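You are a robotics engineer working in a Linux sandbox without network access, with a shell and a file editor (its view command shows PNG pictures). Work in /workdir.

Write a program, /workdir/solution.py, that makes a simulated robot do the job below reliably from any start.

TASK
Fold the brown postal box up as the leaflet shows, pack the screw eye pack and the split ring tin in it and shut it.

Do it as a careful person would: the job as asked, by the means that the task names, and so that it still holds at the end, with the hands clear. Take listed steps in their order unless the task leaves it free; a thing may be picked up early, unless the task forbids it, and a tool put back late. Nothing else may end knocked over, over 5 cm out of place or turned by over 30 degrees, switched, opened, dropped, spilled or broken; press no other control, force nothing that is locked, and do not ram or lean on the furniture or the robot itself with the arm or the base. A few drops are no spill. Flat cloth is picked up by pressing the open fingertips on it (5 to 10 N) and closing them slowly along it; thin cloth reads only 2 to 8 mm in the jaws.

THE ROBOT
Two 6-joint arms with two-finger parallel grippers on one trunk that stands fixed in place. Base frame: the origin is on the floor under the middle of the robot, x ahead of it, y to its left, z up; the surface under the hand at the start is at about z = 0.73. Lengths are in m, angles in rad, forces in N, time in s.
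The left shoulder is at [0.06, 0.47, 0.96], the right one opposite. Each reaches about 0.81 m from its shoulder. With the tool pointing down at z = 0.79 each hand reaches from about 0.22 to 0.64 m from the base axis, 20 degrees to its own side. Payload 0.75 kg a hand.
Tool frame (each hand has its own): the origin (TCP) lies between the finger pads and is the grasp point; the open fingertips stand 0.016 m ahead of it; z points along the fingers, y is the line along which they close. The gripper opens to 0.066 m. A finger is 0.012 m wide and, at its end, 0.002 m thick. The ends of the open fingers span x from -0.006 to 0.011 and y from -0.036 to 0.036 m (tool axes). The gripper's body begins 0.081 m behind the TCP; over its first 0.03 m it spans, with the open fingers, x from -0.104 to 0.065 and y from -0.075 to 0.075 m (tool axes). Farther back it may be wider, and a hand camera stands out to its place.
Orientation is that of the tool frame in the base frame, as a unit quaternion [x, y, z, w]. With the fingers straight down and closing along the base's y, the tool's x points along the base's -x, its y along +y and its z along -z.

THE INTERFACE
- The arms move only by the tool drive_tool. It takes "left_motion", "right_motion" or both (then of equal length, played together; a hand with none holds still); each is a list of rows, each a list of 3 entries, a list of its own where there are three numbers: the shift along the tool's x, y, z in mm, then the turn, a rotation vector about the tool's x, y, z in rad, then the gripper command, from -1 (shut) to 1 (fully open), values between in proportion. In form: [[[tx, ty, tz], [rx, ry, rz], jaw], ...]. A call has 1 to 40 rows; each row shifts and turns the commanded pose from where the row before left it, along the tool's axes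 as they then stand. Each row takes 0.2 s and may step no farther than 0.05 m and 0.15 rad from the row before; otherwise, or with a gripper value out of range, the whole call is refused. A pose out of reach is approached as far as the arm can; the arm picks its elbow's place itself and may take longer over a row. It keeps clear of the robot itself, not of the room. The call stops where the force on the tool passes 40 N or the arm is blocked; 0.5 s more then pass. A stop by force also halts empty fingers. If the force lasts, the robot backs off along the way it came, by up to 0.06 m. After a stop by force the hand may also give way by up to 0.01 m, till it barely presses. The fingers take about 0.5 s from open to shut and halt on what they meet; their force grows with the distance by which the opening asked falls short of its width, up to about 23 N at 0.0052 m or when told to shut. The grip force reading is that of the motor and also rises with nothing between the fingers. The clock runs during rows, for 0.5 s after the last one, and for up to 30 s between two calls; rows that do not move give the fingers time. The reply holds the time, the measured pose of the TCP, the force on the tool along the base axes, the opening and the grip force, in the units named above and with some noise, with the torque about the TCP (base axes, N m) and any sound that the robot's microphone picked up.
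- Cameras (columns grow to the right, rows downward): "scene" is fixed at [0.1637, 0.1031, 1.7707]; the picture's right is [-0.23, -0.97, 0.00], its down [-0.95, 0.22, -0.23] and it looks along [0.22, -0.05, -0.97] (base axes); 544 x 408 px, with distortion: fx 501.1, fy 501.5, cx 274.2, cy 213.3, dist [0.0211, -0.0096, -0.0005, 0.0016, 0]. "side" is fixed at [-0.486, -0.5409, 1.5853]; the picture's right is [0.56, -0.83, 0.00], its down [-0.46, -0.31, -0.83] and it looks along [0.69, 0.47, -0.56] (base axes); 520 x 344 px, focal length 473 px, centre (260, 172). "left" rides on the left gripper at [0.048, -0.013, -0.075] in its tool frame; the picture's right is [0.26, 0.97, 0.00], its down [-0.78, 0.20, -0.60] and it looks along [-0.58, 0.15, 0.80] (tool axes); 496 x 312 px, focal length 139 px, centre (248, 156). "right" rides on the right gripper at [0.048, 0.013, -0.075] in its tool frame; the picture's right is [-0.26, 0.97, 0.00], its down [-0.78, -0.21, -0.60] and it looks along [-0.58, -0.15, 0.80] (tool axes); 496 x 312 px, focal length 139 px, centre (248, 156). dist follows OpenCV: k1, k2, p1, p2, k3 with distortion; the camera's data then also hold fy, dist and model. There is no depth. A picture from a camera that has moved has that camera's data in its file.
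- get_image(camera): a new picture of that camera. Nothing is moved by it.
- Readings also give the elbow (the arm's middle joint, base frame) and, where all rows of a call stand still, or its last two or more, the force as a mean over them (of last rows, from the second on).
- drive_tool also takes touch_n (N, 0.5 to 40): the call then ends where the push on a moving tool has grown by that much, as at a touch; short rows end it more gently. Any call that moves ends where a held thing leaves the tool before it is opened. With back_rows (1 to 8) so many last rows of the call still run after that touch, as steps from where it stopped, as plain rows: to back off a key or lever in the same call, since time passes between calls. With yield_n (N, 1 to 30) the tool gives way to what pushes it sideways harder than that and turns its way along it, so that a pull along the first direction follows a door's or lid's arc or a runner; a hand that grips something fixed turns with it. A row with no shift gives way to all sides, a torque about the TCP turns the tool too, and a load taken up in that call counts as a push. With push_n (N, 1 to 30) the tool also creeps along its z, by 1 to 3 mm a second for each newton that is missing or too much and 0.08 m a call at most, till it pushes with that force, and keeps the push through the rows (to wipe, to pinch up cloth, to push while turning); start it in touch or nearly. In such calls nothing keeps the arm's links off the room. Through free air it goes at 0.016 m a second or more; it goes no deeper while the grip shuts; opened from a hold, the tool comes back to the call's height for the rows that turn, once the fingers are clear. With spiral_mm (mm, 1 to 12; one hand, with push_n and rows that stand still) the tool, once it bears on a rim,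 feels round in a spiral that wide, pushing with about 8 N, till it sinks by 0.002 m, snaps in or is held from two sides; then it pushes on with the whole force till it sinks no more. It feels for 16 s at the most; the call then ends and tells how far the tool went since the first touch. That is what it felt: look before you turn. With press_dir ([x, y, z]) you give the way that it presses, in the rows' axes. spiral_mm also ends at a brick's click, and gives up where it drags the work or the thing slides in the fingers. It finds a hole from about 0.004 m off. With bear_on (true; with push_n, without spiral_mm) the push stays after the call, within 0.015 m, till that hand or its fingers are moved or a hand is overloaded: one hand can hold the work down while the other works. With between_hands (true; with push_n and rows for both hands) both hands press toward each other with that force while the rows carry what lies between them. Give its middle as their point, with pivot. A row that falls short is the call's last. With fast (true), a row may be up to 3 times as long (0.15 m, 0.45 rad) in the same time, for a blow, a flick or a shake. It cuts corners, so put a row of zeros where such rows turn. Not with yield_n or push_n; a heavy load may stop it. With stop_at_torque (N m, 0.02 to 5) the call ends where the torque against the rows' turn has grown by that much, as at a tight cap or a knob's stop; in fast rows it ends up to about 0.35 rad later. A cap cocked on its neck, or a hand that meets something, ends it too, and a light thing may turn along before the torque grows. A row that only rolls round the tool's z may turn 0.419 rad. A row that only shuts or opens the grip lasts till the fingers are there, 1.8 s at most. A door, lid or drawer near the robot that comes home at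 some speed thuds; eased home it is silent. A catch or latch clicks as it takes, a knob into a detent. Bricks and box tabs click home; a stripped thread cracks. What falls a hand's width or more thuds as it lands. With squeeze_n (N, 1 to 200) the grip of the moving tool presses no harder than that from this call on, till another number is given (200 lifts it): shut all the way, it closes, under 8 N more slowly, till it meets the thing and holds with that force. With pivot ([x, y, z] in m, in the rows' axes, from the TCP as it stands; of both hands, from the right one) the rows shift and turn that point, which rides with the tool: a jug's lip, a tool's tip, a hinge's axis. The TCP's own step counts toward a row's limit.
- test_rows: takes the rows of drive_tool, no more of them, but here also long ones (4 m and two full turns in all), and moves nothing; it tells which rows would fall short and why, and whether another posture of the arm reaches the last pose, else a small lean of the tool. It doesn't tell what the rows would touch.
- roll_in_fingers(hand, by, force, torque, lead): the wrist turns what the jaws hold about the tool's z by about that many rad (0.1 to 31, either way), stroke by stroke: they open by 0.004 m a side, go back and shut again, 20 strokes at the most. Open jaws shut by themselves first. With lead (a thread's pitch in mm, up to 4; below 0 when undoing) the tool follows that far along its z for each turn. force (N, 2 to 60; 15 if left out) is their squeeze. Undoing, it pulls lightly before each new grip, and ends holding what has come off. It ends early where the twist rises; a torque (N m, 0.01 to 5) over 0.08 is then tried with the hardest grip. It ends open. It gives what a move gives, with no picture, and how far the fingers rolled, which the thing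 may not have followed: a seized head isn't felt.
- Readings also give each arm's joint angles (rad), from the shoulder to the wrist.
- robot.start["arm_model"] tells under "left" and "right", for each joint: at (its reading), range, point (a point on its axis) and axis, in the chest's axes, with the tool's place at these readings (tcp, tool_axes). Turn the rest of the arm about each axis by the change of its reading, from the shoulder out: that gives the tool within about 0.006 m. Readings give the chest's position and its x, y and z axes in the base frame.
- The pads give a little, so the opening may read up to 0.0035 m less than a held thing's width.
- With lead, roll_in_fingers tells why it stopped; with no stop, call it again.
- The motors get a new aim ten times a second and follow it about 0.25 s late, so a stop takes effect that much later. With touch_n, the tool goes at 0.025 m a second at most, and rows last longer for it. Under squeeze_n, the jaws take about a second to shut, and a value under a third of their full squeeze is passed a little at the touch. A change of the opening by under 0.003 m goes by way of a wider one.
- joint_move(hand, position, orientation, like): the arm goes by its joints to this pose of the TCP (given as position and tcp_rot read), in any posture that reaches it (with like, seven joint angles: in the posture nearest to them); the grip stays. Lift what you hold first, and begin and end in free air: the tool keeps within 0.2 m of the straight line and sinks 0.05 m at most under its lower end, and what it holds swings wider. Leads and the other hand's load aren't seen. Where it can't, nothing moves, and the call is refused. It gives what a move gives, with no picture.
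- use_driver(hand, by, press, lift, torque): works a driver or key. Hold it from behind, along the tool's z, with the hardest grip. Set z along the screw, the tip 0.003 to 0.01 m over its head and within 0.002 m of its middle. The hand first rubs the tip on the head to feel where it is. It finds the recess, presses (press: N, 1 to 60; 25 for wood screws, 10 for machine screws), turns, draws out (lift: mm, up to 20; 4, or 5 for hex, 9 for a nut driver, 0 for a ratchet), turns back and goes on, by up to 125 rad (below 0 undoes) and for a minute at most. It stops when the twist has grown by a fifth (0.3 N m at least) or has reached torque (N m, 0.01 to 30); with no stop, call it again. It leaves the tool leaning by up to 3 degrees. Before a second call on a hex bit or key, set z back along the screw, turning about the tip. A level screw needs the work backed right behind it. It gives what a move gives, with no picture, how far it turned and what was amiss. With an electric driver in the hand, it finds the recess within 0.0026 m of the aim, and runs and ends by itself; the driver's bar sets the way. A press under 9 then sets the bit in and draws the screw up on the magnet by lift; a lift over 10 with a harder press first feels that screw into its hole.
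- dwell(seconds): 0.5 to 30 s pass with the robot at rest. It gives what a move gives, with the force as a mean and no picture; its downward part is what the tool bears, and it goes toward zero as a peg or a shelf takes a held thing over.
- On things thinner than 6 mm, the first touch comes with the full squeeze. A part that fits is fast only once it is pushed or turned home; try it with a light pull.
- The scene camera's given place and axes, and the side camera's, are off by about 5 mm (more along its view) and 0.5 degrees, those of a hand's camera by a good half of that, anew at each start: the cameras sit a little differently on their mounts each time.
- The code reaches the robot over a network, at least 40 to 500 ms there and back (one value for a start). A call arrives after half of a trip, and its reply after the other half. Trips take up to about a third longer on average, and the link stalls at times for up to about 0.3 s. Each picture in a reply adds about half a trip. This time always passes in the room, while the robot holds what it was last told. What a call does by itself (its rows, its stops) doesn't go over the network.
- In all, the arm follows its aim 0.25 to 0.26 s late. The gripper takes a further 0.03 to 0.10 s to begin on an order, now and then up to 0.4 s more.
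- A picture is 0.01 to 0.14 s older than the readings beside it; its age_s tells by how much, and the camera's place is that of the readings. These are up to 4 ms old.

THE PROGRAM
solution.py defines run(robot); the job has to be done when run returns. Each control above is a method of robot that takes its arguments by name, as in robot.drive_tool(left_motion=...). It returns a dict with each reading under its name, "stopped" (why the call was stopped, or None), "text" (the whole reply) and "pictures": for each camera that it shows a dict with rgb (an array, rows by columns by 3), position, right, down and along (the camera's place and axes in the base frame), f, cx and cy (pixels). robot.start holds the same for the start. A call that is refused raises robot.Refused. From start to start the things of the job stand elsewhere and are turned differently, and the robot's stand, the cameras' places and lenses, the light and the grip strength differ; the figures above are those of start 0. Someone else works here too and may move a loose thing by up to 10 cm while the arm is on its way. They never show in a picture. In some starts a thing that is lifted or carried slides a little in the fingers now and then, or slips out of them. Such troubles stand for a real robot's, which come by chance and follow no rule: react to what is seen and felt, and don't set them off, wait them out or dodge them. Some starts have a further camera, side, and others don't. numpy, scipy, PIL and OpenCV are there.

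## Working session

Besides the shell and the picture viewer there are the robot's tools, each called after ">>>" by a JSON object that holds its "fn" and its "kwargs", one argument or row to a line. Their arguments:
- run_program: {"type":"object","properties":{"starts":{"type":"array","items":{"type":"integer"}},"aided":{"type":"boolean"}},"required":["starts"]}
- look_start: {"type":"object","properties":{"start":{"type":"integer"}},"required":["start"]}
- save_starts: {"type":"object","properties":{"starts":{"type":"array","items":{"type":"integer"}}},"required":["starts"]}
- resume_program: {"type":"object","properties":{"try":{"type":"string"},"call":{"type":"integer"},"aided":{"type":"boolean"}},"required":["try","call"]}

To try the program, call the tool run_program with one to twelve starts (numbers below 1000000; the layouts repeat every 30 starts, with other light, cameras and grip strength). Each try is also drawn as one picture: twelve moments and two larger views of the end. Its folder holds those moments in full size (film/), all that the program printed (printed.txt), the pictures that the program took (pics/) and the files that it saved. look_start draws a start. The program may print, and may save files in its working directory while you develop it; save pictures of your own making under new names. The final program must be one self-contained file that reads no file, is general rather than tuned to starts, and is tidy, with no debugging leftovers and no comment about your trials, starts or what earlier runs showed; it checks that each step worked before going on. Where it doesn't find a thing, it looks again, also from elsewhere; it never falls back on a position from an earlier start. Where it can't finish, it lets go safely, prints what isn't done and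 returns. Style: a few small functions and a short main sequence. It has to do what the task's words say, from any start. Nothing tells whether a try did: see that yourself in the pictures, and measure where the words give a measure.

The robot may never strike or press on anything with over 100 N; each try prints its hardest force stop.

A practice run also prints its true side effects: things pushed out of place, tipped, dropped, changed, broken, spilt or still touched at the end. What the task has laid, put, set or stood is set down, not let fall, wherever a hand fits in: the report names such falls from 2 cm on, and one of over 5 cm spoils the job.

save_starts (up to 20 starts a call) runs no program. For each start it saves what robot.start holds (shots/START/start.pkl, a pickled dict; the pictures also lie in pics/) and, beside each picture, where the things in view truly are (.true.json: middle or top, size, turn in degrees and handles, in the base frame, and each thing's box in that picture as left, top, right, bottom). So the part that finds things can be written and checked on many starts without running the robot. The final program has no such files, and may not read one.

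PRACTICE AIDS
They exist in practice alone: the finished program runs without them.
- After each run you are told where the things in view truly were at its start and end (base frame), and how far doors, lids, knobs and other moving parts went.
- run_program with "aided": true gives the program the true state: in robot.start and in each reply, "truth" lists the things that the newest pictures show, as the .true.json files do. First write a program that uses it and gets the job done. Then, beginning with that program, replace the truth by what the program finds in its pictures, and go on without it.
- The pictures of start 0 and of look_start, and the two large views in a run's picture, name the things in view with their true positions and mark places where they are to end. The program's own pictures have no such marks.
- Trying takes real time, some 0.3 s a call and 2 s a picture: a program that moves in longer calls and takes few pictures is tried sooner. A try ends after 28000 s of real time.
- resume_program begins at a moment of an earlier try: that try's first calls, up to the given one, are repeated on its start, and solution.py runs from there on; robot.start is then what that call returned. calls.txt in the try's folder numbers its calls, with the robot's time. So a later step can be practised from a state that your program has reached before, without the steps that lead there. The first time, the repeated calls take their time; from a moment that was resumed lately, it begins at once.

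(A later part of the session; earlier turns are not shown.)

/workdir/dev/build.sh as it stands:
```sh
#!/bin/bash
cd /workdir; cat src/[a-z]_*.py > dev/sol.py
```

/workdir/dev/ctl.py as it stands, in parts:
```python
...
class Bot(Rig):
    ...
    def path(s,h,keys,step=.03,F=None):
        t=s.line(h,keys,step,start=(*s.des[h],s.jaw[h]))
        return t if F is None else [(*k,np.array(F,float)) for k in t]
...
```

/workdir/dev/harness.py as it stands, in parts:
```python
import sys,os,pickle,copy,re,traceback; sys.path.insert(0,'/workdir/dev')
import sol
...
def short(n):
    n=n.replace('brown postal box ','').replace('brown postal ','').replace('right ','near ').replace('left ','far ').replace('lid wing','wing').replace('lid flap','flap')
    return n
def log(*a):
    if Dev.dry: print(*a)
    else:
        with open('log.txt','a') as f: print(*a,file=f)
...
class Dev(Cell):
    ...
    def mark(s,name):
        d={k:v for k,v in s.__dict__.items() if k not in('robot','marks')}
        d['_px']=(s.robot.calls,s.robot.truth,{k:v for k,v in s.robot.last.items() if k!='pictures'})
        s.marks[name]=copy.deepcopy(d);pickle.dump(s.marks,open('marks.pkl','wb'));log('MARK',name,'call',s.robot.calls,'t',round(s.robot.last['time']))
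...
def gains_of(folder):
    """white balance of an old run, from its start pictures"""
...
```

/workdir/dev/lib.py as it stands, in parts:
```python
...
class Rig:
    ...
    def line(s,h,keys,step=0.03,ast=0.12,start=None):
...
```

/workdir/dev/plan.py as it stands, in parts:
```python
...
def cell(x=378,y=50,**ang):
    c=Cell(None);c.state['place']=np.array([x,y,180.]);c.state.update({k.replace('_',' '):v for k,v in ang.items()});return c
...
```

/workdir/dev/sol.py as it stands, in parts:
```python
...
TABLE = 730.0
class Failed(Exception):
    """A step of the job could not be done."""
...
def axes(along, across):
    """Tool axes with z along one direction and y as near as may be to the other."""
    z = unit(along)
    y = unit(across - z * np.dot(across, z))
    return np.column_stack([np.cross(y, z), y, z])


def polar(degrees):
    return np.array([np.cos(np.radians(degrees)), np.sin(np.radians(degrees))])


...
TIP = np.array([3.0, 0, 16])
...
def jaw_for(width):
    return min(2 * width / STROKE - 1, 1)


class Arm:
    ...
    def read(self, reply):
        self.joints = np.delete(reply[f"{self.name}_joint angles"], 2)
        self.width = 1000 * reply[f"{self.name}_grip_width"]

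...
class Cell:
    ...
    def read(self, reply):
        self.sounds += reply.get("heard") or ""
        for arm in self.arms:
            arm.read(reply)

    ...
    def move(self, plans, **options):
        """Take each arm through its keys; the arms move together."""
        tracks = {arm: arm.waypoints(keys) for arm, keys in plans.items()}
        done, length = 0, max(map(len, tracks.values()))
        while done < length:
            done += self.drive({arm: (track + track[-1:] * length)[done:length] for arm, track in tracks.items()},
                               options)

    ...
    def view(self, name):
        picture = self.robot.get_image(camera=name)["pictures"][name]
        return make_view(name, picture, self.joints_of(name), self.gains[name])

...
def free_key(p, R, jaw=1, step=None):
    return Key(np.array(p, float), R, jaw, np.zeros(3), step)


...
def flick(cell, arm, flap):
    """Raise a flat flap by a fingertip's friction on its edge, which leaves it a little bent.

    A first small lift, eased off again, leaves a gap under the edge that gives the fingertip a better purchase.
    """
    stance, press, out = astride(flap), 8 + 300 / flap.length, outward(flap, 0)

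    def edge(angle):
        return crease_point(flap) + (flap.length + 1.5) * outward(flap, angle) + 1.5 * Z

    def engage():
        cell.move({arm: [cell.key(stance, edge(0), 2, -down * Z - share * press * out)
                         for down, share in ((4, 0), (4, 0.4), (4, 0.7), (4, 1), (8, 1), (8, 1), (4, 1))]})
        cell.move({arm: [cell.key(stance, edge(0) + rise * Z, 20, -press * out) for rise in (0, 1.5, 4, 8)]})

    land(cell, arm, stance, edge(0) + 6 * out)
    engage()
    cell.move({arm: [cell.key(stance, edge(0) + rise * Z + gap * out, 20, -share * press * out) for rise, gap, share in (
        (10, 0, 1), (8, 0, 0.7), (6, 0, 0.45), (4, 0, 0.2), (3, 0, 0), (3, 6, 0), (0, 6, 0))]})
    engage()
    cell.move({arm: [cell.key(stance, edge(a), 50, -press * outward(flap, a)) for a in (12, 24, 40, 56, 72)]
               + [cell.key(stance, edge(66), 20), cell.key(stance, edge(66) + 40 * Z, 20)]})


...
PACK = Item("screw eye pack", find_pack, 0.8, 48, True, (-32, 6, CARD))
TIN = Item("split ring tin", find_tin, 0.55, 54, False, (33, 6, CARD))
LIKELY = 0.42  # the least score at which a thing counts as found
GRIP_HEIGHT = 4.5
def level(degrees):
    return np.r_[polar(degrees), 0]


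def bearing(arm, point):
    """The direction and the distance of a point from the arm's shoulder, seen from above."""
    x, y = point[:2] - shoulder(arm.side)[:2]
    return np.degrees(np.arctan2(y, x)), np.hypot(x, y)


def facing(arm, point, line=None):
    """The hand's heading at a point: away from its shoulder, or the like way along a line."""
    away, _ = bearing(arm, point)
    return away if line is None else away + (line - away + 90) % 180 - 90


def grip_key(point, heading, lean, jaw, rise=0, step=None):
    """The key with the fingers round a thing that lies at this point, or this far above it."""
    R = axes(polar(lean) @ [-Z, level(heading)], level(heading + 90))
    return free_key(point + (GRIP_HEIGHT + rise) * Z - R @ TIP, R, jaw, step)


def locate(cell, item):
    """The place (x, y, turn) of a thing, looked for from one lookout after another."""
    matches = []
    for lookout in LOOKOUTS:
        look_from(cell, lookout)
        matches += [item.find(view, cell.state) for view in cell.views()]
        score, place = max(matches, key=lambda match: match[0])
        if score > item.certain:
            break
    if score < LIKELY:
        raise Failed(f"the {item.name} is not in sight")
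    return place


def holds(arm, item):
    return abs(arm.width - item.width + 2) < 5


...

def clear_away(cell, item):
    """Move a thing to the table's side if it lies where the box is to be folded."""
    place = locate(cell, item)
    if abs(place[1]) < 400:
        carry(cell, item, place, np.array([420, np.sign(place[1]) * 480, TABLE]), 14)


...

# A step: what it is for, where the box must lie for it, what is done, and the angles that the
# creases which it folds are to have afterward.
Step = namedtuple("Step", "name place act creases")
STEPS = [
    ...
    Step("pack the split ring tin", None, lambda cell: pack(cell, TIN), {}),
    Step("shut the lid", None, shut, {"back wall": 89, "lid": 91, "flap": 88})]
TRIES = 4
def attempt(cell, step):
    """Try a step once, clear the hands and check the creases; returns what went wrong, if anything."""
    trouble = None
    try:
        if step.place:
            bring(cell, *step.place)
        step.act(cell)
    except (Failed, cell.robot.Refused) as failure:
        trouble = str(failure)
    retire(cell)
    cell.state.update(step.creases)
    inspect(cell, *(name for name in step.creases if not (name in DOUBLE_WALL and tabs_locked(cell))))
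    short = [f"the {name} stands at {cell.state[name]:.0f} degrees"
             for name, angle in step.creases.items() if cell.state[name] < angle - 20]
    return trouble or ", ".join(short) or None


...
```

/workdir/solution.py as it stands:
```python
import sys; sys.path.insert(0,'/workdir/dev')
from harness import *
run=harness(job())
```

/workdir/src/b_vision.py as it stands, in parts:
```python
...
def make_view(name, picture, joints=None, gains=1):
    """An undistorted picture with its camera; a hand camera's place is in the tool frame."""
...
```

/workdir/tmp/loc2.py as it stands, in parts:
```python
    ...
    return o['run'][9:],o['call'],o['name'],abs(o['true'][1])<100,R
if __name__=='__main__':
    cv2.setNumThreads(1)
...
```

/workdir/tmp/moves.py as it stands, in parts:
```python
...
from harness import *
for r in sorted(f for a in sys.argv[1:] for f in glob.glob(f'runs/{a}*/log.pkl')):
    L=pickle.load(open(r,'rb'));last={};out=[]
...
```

View /workdir/tmp/m.png

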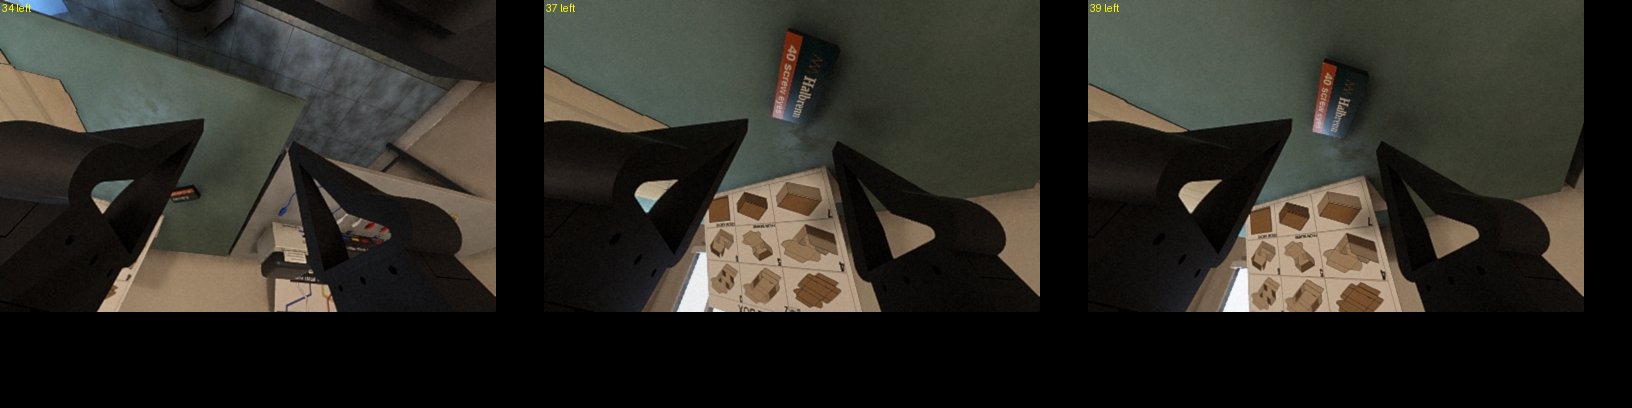

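```bash
cd /workdir; cat > tmp/close.py <<'EOF'
import sys,pickle,glob,re; sys.path.insert(0,'/workdir/dev')
from harness import *
from multiprocessing import Pool
def one(r):
    G=gains_of(r[:-8]);L={e['call']:e for e in pickle.load(open(r,'rb'))};out=[]
    for m in re.finditer(r'pick (\d+) w ([\d.]+) tip \[(.*?)\] \[(.*?)\]',open(r.replace('log.pkl','log.txt')).read()):
        e=L[int(m[1])-2];cam=e['args']['camera'];item=PACK if float(m[2])<50 else TIN
        sc,pl=item.find(make_view(cam,e['r']['pictures'][cam],e['joints'][cam],G[cam]),e['state'])
        out.append((item.name,round(float(sc),2),r[5:-8].replace('_start',':'),e['call'],round(np.linalg.norm(pl[:2]-np.array(m[4].split(),float)[:2]))))
    return out
if __name__=='__main__':
    cv2.setNumThreads(1)
    with Pool(2) as p: R=sum(p.map(one,sorted(f for a in sys.argv[1:] for f in glob.glob(f'runs/{a}*/log.pkl'))),[])
    for n in(PACK.name,TIN.name): r=sorted(x[1:] for x in R if x[0]==n);print(n,len(r),r[:7],r[len(r)//2])
EOF
time python3 tmp/close.py 058 065 070 071
```

```text
screw eye pack 62 [(0.5, '071:107', 39, 19), (0.6, '071:113', 421, 2), (0.64, '071:112', 453, 4), (0.68, '070:88', 411, 5), (0.71, '065:39', 37, 6), (0.73, '058:28', 37, 3), (0.83, '058:8', 410, 7)] (0.97, '065:58', 367, 7)
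split ring tin 60 [(0.66, '070:76', 48, 2), (0.67, '071:107', 512, 9), (0.71, '065:32', 53, 2), (0.75, '065:30', 53, 3), (0.75, '071:116', 465, 4), (0.76, '065:39', 422, 4), (0.76, '065:40', 46, 9)] (0.79, '065:40', 62, 10)
real	2m8.566s
user	3m55.321s
sys	0m2.127s
```

```bash
cd /workdir; python3 - <<'EOF'
def sub(f,a,b):
    s=open(f).read(); assert s.count(a)==1,(f,a,s.count(a)); open(f,'w').write(s.replace(a,b))
s=open('src/i_items.py').read()
a=s.index('def facing(');b=s.index('def locate(')
s=s[:a]+'''def grip_key(arm, point, lean, line=None):
    """The open fingers round a thing at this point, heading away from the shoulder or along a line."""
    heading, _ = bearing(arm, point)
    if line is not None:
        heading += (line - heading + 90) % 180 - 90
    R = axes(polar(lean) @ [-Z, level(heading)], level(heading + 90))
    return free_key(point + GRIP_HEIGHT * Z - R @ TIP, R)


def above(key, rise, step=None):
    return key._replace(p=key.p + rise * Z, step=step)


'''+s[b:]
a=s.index('def holds(');b=s.index('def clear_away(')
s=s[:a]+'''def holds(arm, item, slack):
    return abs(arm.width - item.width + 2) < slack


def grasp(cell, arm, item, key):
    cell.move({arm: [above(key, 30, 20), above(key, 22, 8), above(key, 0, 6), key]})
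    cell.move({arm: [key._replace(jaw=-1)] * 3}, squeeze_n=200)
    if not holds(arm, item, 5):
        cell.move({arm: [key] * 2})
        raise Failed(f"the fingers missed the {item.name}")


def pick(cell, item, place):
    """Take hold of a thing, following it by the hand's camera; returns the arm and the hand's lean."""
    arm = cell.arms[int(place[1] < 0)]

    def key():
        return grip_key(arm, np.r_[place[:2], TABLE], lean, place[2] if item.oblong else None)

    for aside in (0, 0, 45, -45):
        lean = np.clip((bearing(arm, place)[1] - 540) / 4, 0, 25)
        hover = above(key(), 85)
        cell.move({arm: [hover._replace(p=hover.p + aside * hover.R[:, 1])] * 2})
        score, seen = item.find(cell.view(arm.name), cell.state)
        moved = np.linalg.norm((seen - place)[:2])
        if score > LIKELY and moved < 130:
            place = seen
            if moved < 15:
                grasp(cell, arm, item, key())
                return arm, lean
    raise Failed(f"the {item.name} is not where it was seen")


def set_down(cell, arm, item, key, height):
    """Take the thing in the hand to this key, by way of this height above it, and let go."""
    tight, ajar = key._replace(jaw=-1), key._replace(jaw=jaw_for(item.width + 7))
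    lifted = above(arm.aim, key.p[2] + height - arm.aim.p[2], 15)
    for keys in ([lifted, above(tight, height, 25), above(tight, height)],
                 [above(tight, 10, 15), above(tight, 0, 4), tight._replace(force=-3 * Z)]):
        cell.move({arm: keys})
        if not holds(arm, item, 30):
            raise Failed(f"the {item.name} slipped out of the fingers")
    cell.move({arm: [ajar] * 3 + [above(ajar, 20, 7), above(ajar, 110, 20)]})


def carry(cell, item, place, goal, height, line=None):
    """Pick a thing up and set it down at the goal or, if the way is blocked, back where it lay."""
    arm, lean = pick(cell, item, place)
    taken = arm.aim
    try:
        set_down(cell, arm, item, grip_key(arm, goal, lean, line), height)
    except Stopped:
        set_down(cell, arm, item, taken, height)
        raise


'''+s[b:]
open('src/i_items.py','w').write(s)
sub('src/j_job.py','''# A step: what it is for, where the box must lie for it, what is done, and the angles that the
# creases which it folds are to have afterward.
Step = namedtuple("Step", "name place act creases")''','''# A step: what it is for, where the box must lie for it, what is done, the angles that the creases
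# which it folds are to have afterward, and by how much they may fall short.
Step = namedtuple("Step", "name place act creases slack", defaults=[20])''')
sub('src/j_job.py','"flap": 88})]','"flap": 88}, 9)]')
sub('src/j_job.py','< angle - 20]','< angle - step.slack]')
EOF
cat src/i_items.py | sed -n 1,45p; for s in 21 14 17; do python3 dev/dry.py $s 2>&1 | head -3; done; awk 'length>120{print FILENAME": "FNR": "length}' dev/sol.py; python3 -m pyflakes dev/sol.py 2>&1 | head; python3 - <<'EOF'
import re,ast
s=open('/workdir/dev/sol.py').read();t=ast.parse(s)
names=[n.name for n in ast.walk(t) if isinstance(n,(ast.FunctionDef,ast.ClassDef))]+[x.id for n in t.body if isinstance(n,ast.Assign) for g in n.targets for x in ast.walk(g) if isinstance(x,ast.Name)]
print([n for n in names if len(re.findall(r'\b'+n+r'\b',s))<2])
import collections;print([n for n,c in collections.Counter(n.name for n in t.body if isinstance(n,(ast.FunctionDef,ast.ClassDef))).items() if c>1])
EOF
```

```text
# ------------------------------------------------------------------------------------ packing

# A thing to pack: how it is found and the score that leaves no doubt, its width in the jaws, whether
# they must take it across, and its place in the box.
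Item = namedtuple("Item", "name find certain width oblong spot")
PACK = Item("screw eye pack", find_pack, 0.8, 48, True, (-32, 6, CARD))
TIN = Item("split ring tin", find_tin, 0.55, 54, False, (33, 6, CARD))
LIKELY = 0.42  # the least score at which a thing counts as found
GRIP_HEIGHT = 4.5


def level(degrees):
    return np.r_[polar(degrees), 0]


def bearing(arm, point):
    """The direction and the distance of a point from the arm's shoulder, seen from above."""
    x, y = point[:2] - shoulder(arm.side)[:2]
    return np.degrees(np.arctan2(y, x)), np.hypot(x, y)


def grip_key(arm, point, lean, line=None):
    """The open fingers round a thing at this point, heading away from the shoulder or along a line."""
    heading, _ = bearing(arm, point)
    if line is not None:
        heading += (line - heading + 90) % 180 - 90
    R = axes(polar(lean) @ [-Z, level(heading)], level(heading + 90))
    return free_key(point + GRIP_HEIGHT * Z - R @ TIP, R)


def above(key, rise, step=None):
    return key._replace(p=key.p + rise * Z, step=step)


def locate(cell, item):
    """The place (x, y, turn) of a thing, looked for from one lookout after another."""
    matches = []
    for lookout in LOOKOUTS:
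        look_from(cell, lookout)
        matches += [item.find(view, cell.state) for view in cell.views()]
        score, place = max(matches, key=lambda match: match[0])
        if score > item.certain:
            break
    if score < LIKELY:
        raise Failed(f"the {item.name} is not in sight")
dry ok 994 s
  land:899/drive:632 left leaflet -5
  engage:913/drive:632 left leaflet -4
dry ok 997 s
  land:899/drive:632 right leaflet -5
  engage:913/drive:632 right leaflet -4
dry ok 1001 s
  pick:1162/drive:632 left leaflet -31; right leaflet -36
  grasp:1145/drive:632 left leaflet -82; right leaflet -87
dev/sol.py: 919: 121
python3.13: No module named pyflakes
[]
[]
```

```bash
cd /workdir; python3 - <<'EOF'
def sub(f,a,b):
    s=open(f).read(); assert s.count(a)==1,(f,a,s.count(a)); open(f,'w').write(s.replace(a,b))
sub('src/i_items.py','''def holds(arm, item, slack):
    return abs(arm.width - item.width + 2) < slack
''','''def holds(arm, item=None):
    """Whether the shut fingers hold this thing across its width or, with none given, hold anything."""
    return abs(arm.width - item.width + 2) < 5 if item else arm.width > 8
''')
sub('src/i_items.py','holds(arm, item, 5)','holds(arm, item)')
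sub('src/i_items.py','holds(arm, item, 30)','holds(arm)')
sub('src/f_fold.py','''    cell.move({arm: [cell.key(stance, edge(0) + rise * Z + gap * out, 20, -share * press * out) for rise, gap, share in (
        (10, 0, 1), (8, 0, 0.7), (6, 0, 0.45), (4, 0, 0.2), (3, 0, 0), (3, 6, 0), (0, 6, 0))]})
''','''    easing = (10, 0, 1), (8, 0, 0.7), (6, 0, 0.45), (4, 0, 0.2), (3, 0, 0), (3, 6, 0), (0, 6, 0)
    cell.move({arm: [cell.key(stance, edge(0) + rise * Z + gap * out, 20, -share * press * out)
                     for rise, gap, share in easing]})
''')
EOF
python3 dev/dry.py 0 2>&1 | head -1; awk 'length>120{print FILENAME": "FNR": "length}' dev/sol.py; cp solution.py dev/solution_harness.py; cp dev/sol.py solution.py; cp dev/sol.py dev/sol_072.py; wc -l solution.py
```

```text
dry ok 1013 s
1415 solution.py
```

>>> {"fn": "run_program", "kwargs": {
  "starts": [120,124,125,126,127,138,141,145,146,147,148,149]
}}

```text
start 120: the program ran to its end; ended at 991 s after 478 calls; force stops 0; side effects: none; picture: runs/072_start120/film.png
truly, at the start (base frame, m): brown postal box middle [0.361, 0.002, 0.731], turned 156.0 degrees; screw eye pack middle [0.524, 0.358, 0.738], turned -108.0 degrees; brown postal box inside top [0.36, 0.0, 0.733], turned 156.0 degrees; split ring tin middle [0.426, -0.312, 0.738], turned 93.0 degrees; brown postal box right front ear middle [0.284, 0.138, 0.731], turned to -0.0 degrees (shut 90.0, open 0.0); brown postal box front wall middle [0.4, 0.09, 0.731], turned to -0.0 degrees (shut 90.0, open 0.0); brown postal box wall top middle [0.414, 0.12, 0.731], turned to -0.0 degrees (shut 90.0, open 0.0); brown postal box inner wall middle [0.427, 0.149, 0.731], turned to -0.0 degrees (shut 90.0, open 0.0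); brown postal box right side middle [0.246, 0.053, 0.731], turned to -0.0 degrees (shut 90.0, open 0.0); brown postal box back wall middle [0.321, -0.086, 0.731], turned to -0.0 degrees (shut 90.0, open 0.0); brown postal box lid middle [0.284, -0.169, 0.731], turned to -0.0 degrees (shut 90.0, open 0.0); brown postal box left back ear middle [0.438, -0.134, 0.731], turned to 0.0 degrees (shut 90.0, open 0.0); brown postal box left lid wing middle [0.387, -0.218, 0.731], turned to 0.0 degrees (shut 90.0, open 0.0); brown postal box right back ear middle [0.208, -0.031, 0.731], turned to 0.0 degrees (shut 90.0, open 0.0); brown postal box left side middle [0.476, -0.05, 0.731], turned to -0.0 degrees (shut 90.0, open 0.0); brown postal box right lid wing middle [0.179, -0.125, 0.731], turned to 0.0 degrees (shut 90.0, open 0.0)
truly, at the end (base frame, m): brown postal box middle [0.363, 0.01, 0.731], turned -178.0 degrees; screw eye pack middle [0.397, 0.008, 0.741], turned 90.0 degrees; brown postal box inside top [0.363, 0.008, 0.733], turned -178.0 degrees; split ring tin middle [0.33, -0.002, 0.741], turned 159.0 degrees; brown postal box wall top middle [0.361, 0.074, 0.791], turned to 90.0 degrees (shut 90.0, open 0.0); brown postal box front wall middle [0.361, 0.077, 0.761], turned to 89.5 degrees (shut 90.0, open 0.0); brown postal box right front ear middle [0.294, 0.072, 0.761], turned to 89.6 degrees (shut 90.0, open 0.0); brown postal box inner wall middle [0.362, 0.07, 0.761], turned to 89.3 degrees (shut 90.0, open 0.0); brown postal box back wall middle [0.365, -0.057, 0.761], turned to 88.0 degrees (shut 90.0, open 0.0); brown postal box lid flap middle [0.362, 0.065, 0.759], turned to 84.8 degrees (shut 90.0, open 0.0); brown postal box left front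 ear middle [0.429, 0.075, 0.761], turned to 89.6 degrees (shut 90.0, open 0.0); brown postal box left back ear middle [0.432, -0.051, 0.761], turned to 89.5 degrees (shut 90.0, open 0.0); brown postal box lid middle [0.363, 0.003, 0.787], turned to 95.0 degrees (shut 90.0, open 0.0); brown postal box right side middle [0.267, 0.007, 0.761], turned to 89.9 degrees (shut 90.0, open 0.0); brown postal box right lid wing middle [0.273, 0.003, 0.765], turned to 94.8 degrees (shut 90.0, open 0.0); brown postal box left side middle [0.46, 0.013, 0.761], turned to 89.8 degrees (shut 90.0, open 0.0)
truly, parts that move: brown postal box right front ear turns from 90 (shut) to 0 (open) degrees: -0 at the start, -66.6 to 156.6 on the way, 89.6 at the end; brown postal box front wall turns from 90 (shut) to 0 (open) degrees: -0 at the start, -0.1 to 90.4 on the way, 89.5 at the end; brown postal box wall top turns from 90 (shut) to 0 (open) degrees: -0 at the start, -0.1 to 97.6 on the way, 90 at the end; brown postal box inner wall turns from 90 (shut) to 0 (open) degrees: -0 at the start, -0 to 104.4 on the way, 89.3 at the end; brown postal box right side turns from 90 (shut) to 0 (open) degrees: -0 at the start, -0 to 157.6 on the way, 89.9 at the end; brown postal box back wall turns from 90 (shut) to 0 (open) degrees: -0 at the start, -0.1 to 90.4 on the way, 88 at the end; brown postal box lid turns from 90 (shut) to 0 (open) degrees: -0 at the start, -0.2 to 95.1 on the way, 95 at the end; brown postal box left back ear turns from 90 (shut) to 0 (open) degrees: 0 at the start, -34 to 153 on the way, 89.5 at the end
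The box is folded up, packed and shut.

start 124: the program ran to its end; ended at 1091 s after 509 calls; force stops 0; side effects: none; picture: runs/072_start124/film.png
truly, at the start (base frame, m): brown postal box middle [0.376, 0.018, 0.731], turned 156.0 degrees; screw eye pack middle [0.29, 0.317, 0.738], turned 154.0 degrees; brown postal box inside top [0.376, 0.016, 0.733], turned 156.0 degrees; split ring tin middle [0.355, -0.351, 0.738], turned 132.0 degrees; brown postal box inner wall middle [0.443, 0.165, 0.731], turned to -0.0 degrees (shut 90.0, open 0.0); brown postal box wall top middle [0.43, 0.135, 0.731], turned to -0.0 degrees (shut 90.0, open 0.0); brown postal box right front ear middle [0.3, 0.154, 0.731], turned to -0.0 degrees (shut 90.0, open 0.0); brown postal box front wall middle [0.416, 0.105, 0.731], turned to -0.0 degrees (shut 90.0, open 0.0); brown postal box right side middle [0.261, 0.07, 0.731], turned to -0.0 degrees (shut 90.0, open 0.0); brown postal box left front ear middle [0.529, 0.05, 0.731], turned to -0.0 degrees (shut 90.0, open 0.0); brown postal box lid middle [0.299, -0.153, 0.731], turned to -0.0 degrees (shut 90.0, open 0.0); brown postal box back wall middle [0.336, -0.07, 0.731], turned to -0.0 degrees (shut 90.0, open 0.0); brown postal box left lid wing middle [0.401, -0.203, 0.731], turned to 0.0 degrees (shut 90.0, open 0.0); brown postal box lid flap middle [0.263, -0.232, 0.731], turned to -0.0 degrees (shut 90.0, open 0.0); brown postal box right back ear middle [0.223, -0.015, 0.731], turned to 0.0 degrees (shut 90.0, open 0.0); brown postal box left side middle [0.491, -0.035, 0.731], turned to -0.0 degrees (shut 90.0, open 0.0)
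truly, at the end (base frame, m): brown postal box middle [0.368, 0.005, 0.731], turned -179.0 degrees; screw eye pack middle [0.401, 0.002, 0.741], turned 91.0 degrees; brown postal box inside top [0.368, 0.004, 0.733], turned -179.0 degrees; split ring tin middle [0.335, -0.003, 0.741], turned -157.0 degrees; brown postal box wall top middle [0.367, 0.069, 0.79], turned to 90.5 degrees (shut 90.0, open 0.0); brown postal box front wall middle [0.367, 0.072, 0.761], turned to 89.5 degrees (shut 90.0, open 0.0); brown postal box right front ear middle [0.3, 0.068, 0.761], turned to 89.6 degrees (shut 90.0, open 0.0); brown postal box inner wall middle [0.367, 0.065, 0.761], turned to 88.8 degrees (shut 90.0, open 0.0); brown postal box right back ear middle [0.303, -0.059, 0.761], turned to 89.5 degrees (shut 90.0, open 0.0); brown postal box back wall middle [0.369, -0.062, 0.761], turned to 88.0 degrees (shut 90.0, open 0.0); brown postal box lid flap middle [0.367, 0.061, 0.759], turned to 84.8 degrees (shut 90.0, open 0.0); brown postal box left front ear middle [0.434, 0.07, 0.761], turned to 89.6 degrees (shut 90.0, open 0.0); brown postal box left back ear middle [0.436, -0.057, 0.761], turned to 89.5 degrees (shut 90.0, open 0.0); brown postal box lid middle [0.368, -0.002, 0.787], turned to 95.0 degrees (shut 90.0, open 0.0); brown postal box right lid wing middle [0.278, -0.001, 0.765], turned to 94.6 degrees (shut 90.0, open 0.0); brown postal box right side middle [0.272, 0.004, 0.761], turned to 90.6 degrees (shut 90.0, open 0.0)
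truly, parts that move: brown postal box inner wall turns from 90 (shut) to 0 (open) degrees: -0 at the start, -0 to 102.9 on the way, 88.8 at the end; brown postal box wall top turns from 90 (shut) to 0 (open) degrees: -0 at the start, -0.2 to 97.9 on the way, 90.5 at the end; brown postal box right front ear turns from 90 (shut) to 0 (open) degrees: -0 at the start, -68.6 to 157 on the way, 89.6 at the end; brown postal box front wall turns from 90 (shut) to 0 (open) degrees: -0 at the start, -0 to 90.4 on the way, 89.5 at the end; brown postal box right side turns from 90 (shut) to 0 (open) degrees: -0 at the start, -0 to 158.3 on the way, 90.6 at the end; brown postal box left front ear turns from 90 (shut) to 0 (open) degrees: -0 at the start, -73.1 to 151.9 on the way, 89.6 at the end; brown postal box lid turns from 90 (shut) to 0 (open) degrees: -0 at the start, -0.2 to 95 on the way, 95 at the end; brown postal box back wall turns from 90 (shut) to 0 (open) degrees: -0 at the start, -0.4 to 90.4 on the way, 88 at the end
Trying to make room beside the tin: the fingers missed the split ring tin.
The box is folded up, packed and shut.

start 125: the program ran to its end; ended at 683 s after 333 calls; force stops 2, the hardest at 43 N; side effects: none; picture: runs/072_start125/film.png
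truly, at the start (base frame, m): brown postal box middle [0.357, 0.07, 0.731], turned 168.0 degrees; screw eye pack middle [0.509, 0.51, 0.738], turned 95.0 degrees; brown postal box inside top [0.357, 0.068, 0.733], turned 168.0 degrees; split ring tin middle [0.528, -0.2, 0.738], turned -164.0 degrees; brown postal box inner wall middle [0.39, 0.228, 0.731], turned to -0.0 degrees (shut 90.0, open 0.0); brown postal box wall top middle [0.384, 0.196, 0.731], turned to -0.0 degrees (shut 90.0, open 0.0); brown postal box lid middle [0.319, -0.114, 0.731], turned to -0.0 degrees (shut 90.0, open 0.0); brown postal box back wall middle [0.338, -0.025, 0.731], turned to -0.0 degrees (shut 90.0, open 0.0); brown postal box front wall middle [0.377, 0.164, 0.731], turned to -0.0 degrees (shut 90.0, open 0.0); brown postal box left lid wing middle [0.43, -0.14, 0.731], turned to 0.0 degrees (shut 90.0, open 0.0); brown postal box left back ear middle [0.462, -0.047, 0.731], turned to 0.0 degrees (shut 90.0, open 0.0); brown postal box lid flap middle [0.301, -0.198, 0.731], turned to -0.0 degrees (shut 90.0, open 0.0); brown postal box right lid wing middle [0.207, -0.094, 0.731], turned to 0.0 degrees (shut 90.0, open 0.0); brown postal box left front ear middle [0.499, 0.134, 0.731], turned to -0.0 degrees (shut 90.0, open 0.0); brown postal box right back ear middle [0.215, 0.005, 0.731], turned to 0.0 degrees (shut 90.0, open 0.0); brown postal box right front ear middle [0.253, 0.186, 0.731], turned to -0.0 degrees (shut 90.0, open 0.0)
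truly, at the end (base frame, m): brown postal box middle [0.385, 0.02, 0.731], turned 179.0 degrees; screw eye pack middle [0.509, 0.51, 0.738], turned 95.0 degrees; brown postal box inside top [0.385, 0.018, 0.733], turned 179.0 degrees; split ring tin middle [0.417, -0.481, 0.738], turned 164.0 degrees; brown postal box lid flap middle [0.38, -0.254, 0.732], turned to 0.1 degrees (shut 90.0, open 0.0); brown postal box right lid wing middle [0.268, -0.168, 0.732], turned to 0.2 degrees (shut 90.0, open 0.0); brown postal box wall top middle [0.387, 0.123, 0.781], turned to 32.2 degrees (shut 90.0, open 0.0); brown postal box lid middle [0.382, -0.167, 0.731], turned to 0.0 degrees (shut 90.0, open 0.0); brown postal box inner wall middle [0.387, 0.096, 0.794], turned to 77.0 degrees (shut 90.0, open 0.0); brown postal box front wall middle [0.387, 0.105, 0.755], turned to 51.9 degrees (shut 90.0, open 0.0); brown postal box right front ear middle [0.32, 0.086, 0.761], turned to 87.3 degrees (shut 90.0, open 0.0); brown postal box left lid wing middle [0.495, -0.173, 0.732], turned to 0.1 degrees (shut 90.0, open 0.0); brown postal box left front ear middle [0.455, 0.083, 0.762], turned to 87.9 degrees (shut 90.0, open 0.0); brown postal box back wall middle [0.383, -0.076, 0.731], turned to 0.0 degrees (shut 90.0, open 0.0); brown postal box right back ear middle [0.317, -0.043, 0.761], turned to 86.9 degrees (shut 90.0, open 0.0); brown postal box right side middle [0.289, 0.022, 0.761], turned to 89.9 degrees (shut 90.0, open 0.0)
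truly, parts that move: brown postal box inner wall turns from 90 (shut) to 0 (open) degrees: -0 at the start, -0 to 128.4 on the way, 77 at the end; brown postal box wall top turns from 90 (shut) to 0 (open) degrees: -0 at the start, -0.1 to 60.6 on the way, 32.2 at the end; brown postal box lid turns from 90 (shut) to 0 (open) degrees: -0 at the start, -0.3 to 0.2 on the way, 0 at the end; brown postal box back wall turns from 90 (shut) to 0 (open) degrees: -0 at the start, -0 to 3.5 on the way, 0 at the end; brown postal box front wall turns from 90 (shut) to 0 (open) degrees: -0 at the start, -0.1 to 90.5 on the way, 51.9 at the end; brown postal box left lid wing turns from 90 (shut) to 0 (open) degrees: 0 at the start, 0 to 0.2 on the way, 0.1 at the end; brown postal box left back ear turns from 90 (shut) to 0 (open) degrees: 0 at the start, -35.9 to 152.4 on the way, 84.2 at the end; brown postal box lid flap turns from 90 (shut) to 0 (open) degrees: -0 at the start, -0 to 0.2 on the way, 0.1 at the end
Trying to roll the front wall over: the front wall stands at 53 degrees, the wall top stands at 0 degrees.
Trying to roll the front wall over: the front wall stands at 52 degrees, the wall top stands at 28 degrees.
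Trying to roll the front wall over: stopped in row 16 (left hand): the force on the tool passed its limit at 43 N (the readings are from after the stop); the commanded pose is now the measured one.
Trying to roll the front wall over: stopped in row 10 (left hand): the force on the tool passed its limit at 40 N (the readings are from after the stop); the commanded pose is now the measured one.
Giving up, as stopped in row 10 (left hand): the force on the tool passed its limit at 40 N (the readings are from after the stop); the commanded pose is now the measured one. Not done: roll the front wall over; lock the front wall's tabs; fold up the near wing; fold up the far wing; fold up the flap; pack the screw eye pack; pack the split ring tin; shut the lid.

start 126: the program ran to its end; ended at 1048 s after 510 calls; force stops 0; side effects: none; picture: runs/072_start126/film.png
truly, at the start (base frame, m): brown postal box middle [0.445, 0.043, 0.731], turned -177.0 degrees; screw eye pack middle [0.575, 0.325, 0.738], turned 117.0 degrees; brown postal box inside top [0.445, 0.041, 0.733], turned -177.0 degrees; split ring tin middle [0.596, -0.471, 0.738], turned -129.0 degrees; brown postal box front wall middle [0.439, 0.139, 0.731], turned to -0.0 degrees (shut 90.0, open 0.0); brown postal box wall top middle [0.437, 0.172, 0.731], turned to -0.0 degrees (shut 90.0, open 0.0); brown postal box inner wall middle [0.436, 0.204, 0.731], turned to -0.0 degrees (shut 90.0, open 0.0); brown postal box right front ear middle [0.314, 0.128, 0.731], turned to -0.0 degrees (shut 90.0, open 0.0); brown postal box right lid wing middle [0.343, -0.154, 0.731], turned to 0.0 degrees (shut 90.0, open 0.0); brown postal box lid middle [0.457, -0.144, 0.731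], turned to -0.0 degrees (shut 90.0, open 0.0); brown postal box right side middle [0.319, 0.035, 0.731], turned to -0.0 degrees (shut 90.0, open 0.0); brown postal box lid flap middle [0.462, -0.23, 0.731], turned to -0.0 degrees (shut 90.0, open 0.0); brown postal box right back ear middle [0.325, -0.057, 0.731], turned to 0.0 degrees (shut 90.0, open 0.0); brown postal box left front ear middle [0.565, 0.143, 0.731], turned to -0.0 degrees (shut 90.0, open 0.0); brown postal box back wall middle [0.451, -0.053, 0.731], turned to -0.0 degrees (shut 90.0, open 0.0); brown postal box left side middle [0.571, 0.05, 0.731], turned to -0.0 degrees (shut 90.0, open 0.0)
truly, at the end (base frame, m): brown postal box middle [0.366, 0.012, 0.731], turned -178.0 degrees; brown postal box inside top [0.366, 0.01, 0.733], turned -178.0 degrees; split ring tin middle [0.334, 0.009, 0.741], turned -37.0 degrees; brown postal box wall top middle [0.363, 0.075, 0.791], turned to 90.5 degrees (shut 90.0, open 0.0); brown postal box front wall middle [0.363, 0.079, 0.761], turned to 89.5 degrees (shut 90.0, open 0.0); brown postal box right front ear middle [0.296, 0.073, 0.761], turned to 89.6 degrees (shut 90.0, open 0.0); brown postal box inner wall middle [0.363, 0.072, 0.761], turned to 88.9 degrees (shut 90.0, open 0.0); brown postal box lid flap middle [0.364, 0.067, 0.759], turned to 84.8 degrees (shut 90.0, open 0.0); brown postal box right back ear middle [0.301, -0.054, 0.761], turned to 89.5 degrees (shut 90.0, open 0.0); brown postal box back wall middle [0.369, -0.056, 0.761], turned to 88.0 degrees (shut 90.0, open 0.0); brown postal box left front ear middle [0.43, 0.078, 0.761], turned to 89.6 degrees (shut 90.0, open 0.0); brown postal box left back ear middle [0.435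, -0.049, 0.761], turned to 89.5 degrees (shut 90.0, open 0.0); brown postal box lid middle [0.366, 0.005, 0.787], turned to 95.0 degrees (shut 90.0, open 0.0); brown postal box right side middle [0.269, 0.008, 0.761], turned to 89.9 degrees (shut 90.0, open 0.0); brown postal box right lid wing middle [0.276, 0.003, 0.765], turned to 94.7 degrees (shut 90.0, open 0.0); brown postal box left side middle [0.462, 0.016, 0.761], turned to 90.2 degrees (shut 90.0, open 0.0)
truly, parts that move: brown postal box front wall turns from 90 (shut) to 0 (open) degrees: -0 at the start, -0.1 to 90.3 on the way, 89.5 at the end; brown postal box wall top turns from 90 (shut) to 0 (open) degrees: -0 at the start, -0.1 to 97.6 on the way, 90.5 at the end; brown postal box inner wall turns from 90 (shut) to 0 (open) degrees: -0 at the start, -0 to 104.6 on the way, 88.9 at the end; brown postal box right front ear turns from 90 (shut) to 0 (open) degrees: -0 at the start, -68.7 to 155.4 on the way, 89.6 at the end; brown postal box right lid wing turns from 90 (shut) to 0 (open) degrees: 0 at the start, 0 to 167.2 on the way, 94.7 at the end; brown postal box lid turns from 90 (shut) to 0 (open) degrees: -0 at the start, -0.3 to 95 on the way, 95 at the end; brown postal box right side turns from 90 (shut) to 0 (open) degrees: -0 at the start, -0 to 158.4 on the way, 89.9 at the end; brown postal box lid flap turns from 90 (shut) to 0 (open) degrees: -0 at the start, -0 to 115.8 on the way, 84.8 at the end
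The box is folded up, packed and shut.

start 127: the program ran to its end; ended at 1058 s after 535 calls; force stops 0; side effects: none; picture: runs/072_start127/film.png
truly, at the start (base frame, m): brown postal box middle [0.466, 0.082, 0.731], turned 153.0 degrees; screw eye pack middle [0.556, 0.329, 0.738], turned -127.0 degrees; brown postal box inside top [0.465, 0.081, 0.733], turned 153.0 degrees; split ring tin middle [0.505, -0.369, 0.738], turned -57.0 degrees; brown postal box right front ear middle [0.394, 0.221, 0.731], turned to -0.0 degrees (shut 90.0, open 0.0); brown postal box inner wall middle [0.538, 0.227, 0.731], turned to -0.0 degrees (shut 90.0, open 0.0); brown postal box wall top middle [0.523, 0.198, 0.731], turned to -0.0 degrees (shut 90.0, open 0.0); brown postal box front wall middle [0.509, 0.168, 0.731], turned to -0.0 degrees (shut 90.0, open 0.0); brown postal box lid flap middle [0.344, -0.163, 0.731], turned to -0.0 degrees (shut 90.0, open 0.0); brown postal box lid middle [0.382, -0.086, 0.731], turned to -0.0 degrees (shut 90.0, open 0.0); brown postal box right lid wing middle [0.279, -0.038, 0.731], turned to 0.0 degrees (shut 90.0, open 0.0); brown postal box right side middle [0.353, 0.138, 0.731], turned to -0.0 degrees (shut 90.0, open 0.0); brown postal box left lid wing middle [0.483, -0.139, 0.731], turned to 0.0 degrees (shut 90.0, open 0.0); brown postal box back wall middle [0.423, -0.004, 0.731], turned to -0.0 degrees (shut 90.0, open 0.0); brown postal box right back ear middle [0.312, 0.055, 0.731], turned to 0.0 degrees (shut 90.0, open 0.0); brown postal box left front ear middle [0.62, 0.109, 0.731], turned to -0.0 degrees (shut 90.0, open 0.0)
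truly, at the end (base frame, m): brown postal box middle [0.366, 0.005, 0.731], turned -179.0 degrees; screw eye pack middle [0.399, -0.002, 0.741], turned 90.0 degrees; brown postal box inside top [0.366, 0.003, 0.733], turned -179.0 degrees; split ring tin middle [0.334, -0.003, 0.741], turned 21.0 degrees; brown postal box wall top middle [0.365, 0.068, 0.791], turned to 89.9 degrees (shut 90.0, open 0.0); brown postal box front wall middle [0.365, 0.071, 0.761], turned to 89.5 degrees (shut 90.0, open 0.0); brown postal box right front ear middle [0.298, 0.067, 0.761], turned to 89.6 degrees (shut 90.0, open 0.0); brown postal box inner wall middle [0.365, 0.064, 0.761], turned to 89.4 degrees (shut 90.0, open 0.0); brown postal box right back ear middle [0.3, -0.06, 0.761], turned to 89.5 degrees (shut 90.0, open 0.0); brown postal box back wall middle [0.368, -0.063, 0.761], turned to 88.0 degrees (shut 90.0, open 0.0); brown postal box lid flap middle [0.365, 0.06, 0.759], turned to 84.8 degrees (shut 90.0, open 0.0); brown postal box left front ear middle [0.432, 0.069, 0.761], turned to 89.6 degrees (shut 90.0, open 0.0); brown postal box left back ear middle [0.435, -0.058, 0.761], turned to 89.5 degrees (shut 90.0, open 0.0); brown postal box lid middle [0.366, -0.002, 0.787], turned to 95.0 degrees (shut 90.0, open 0.0); brown postal box right lid wing middle [0.276, -0.002, 0.765], turned to 94.6 degrees (shut 90.0, open 0.0); brown postal box right side middle [0.27, 0.003, 0.761], turned to 89.8 degrees (shut 90.0, open 0.0)
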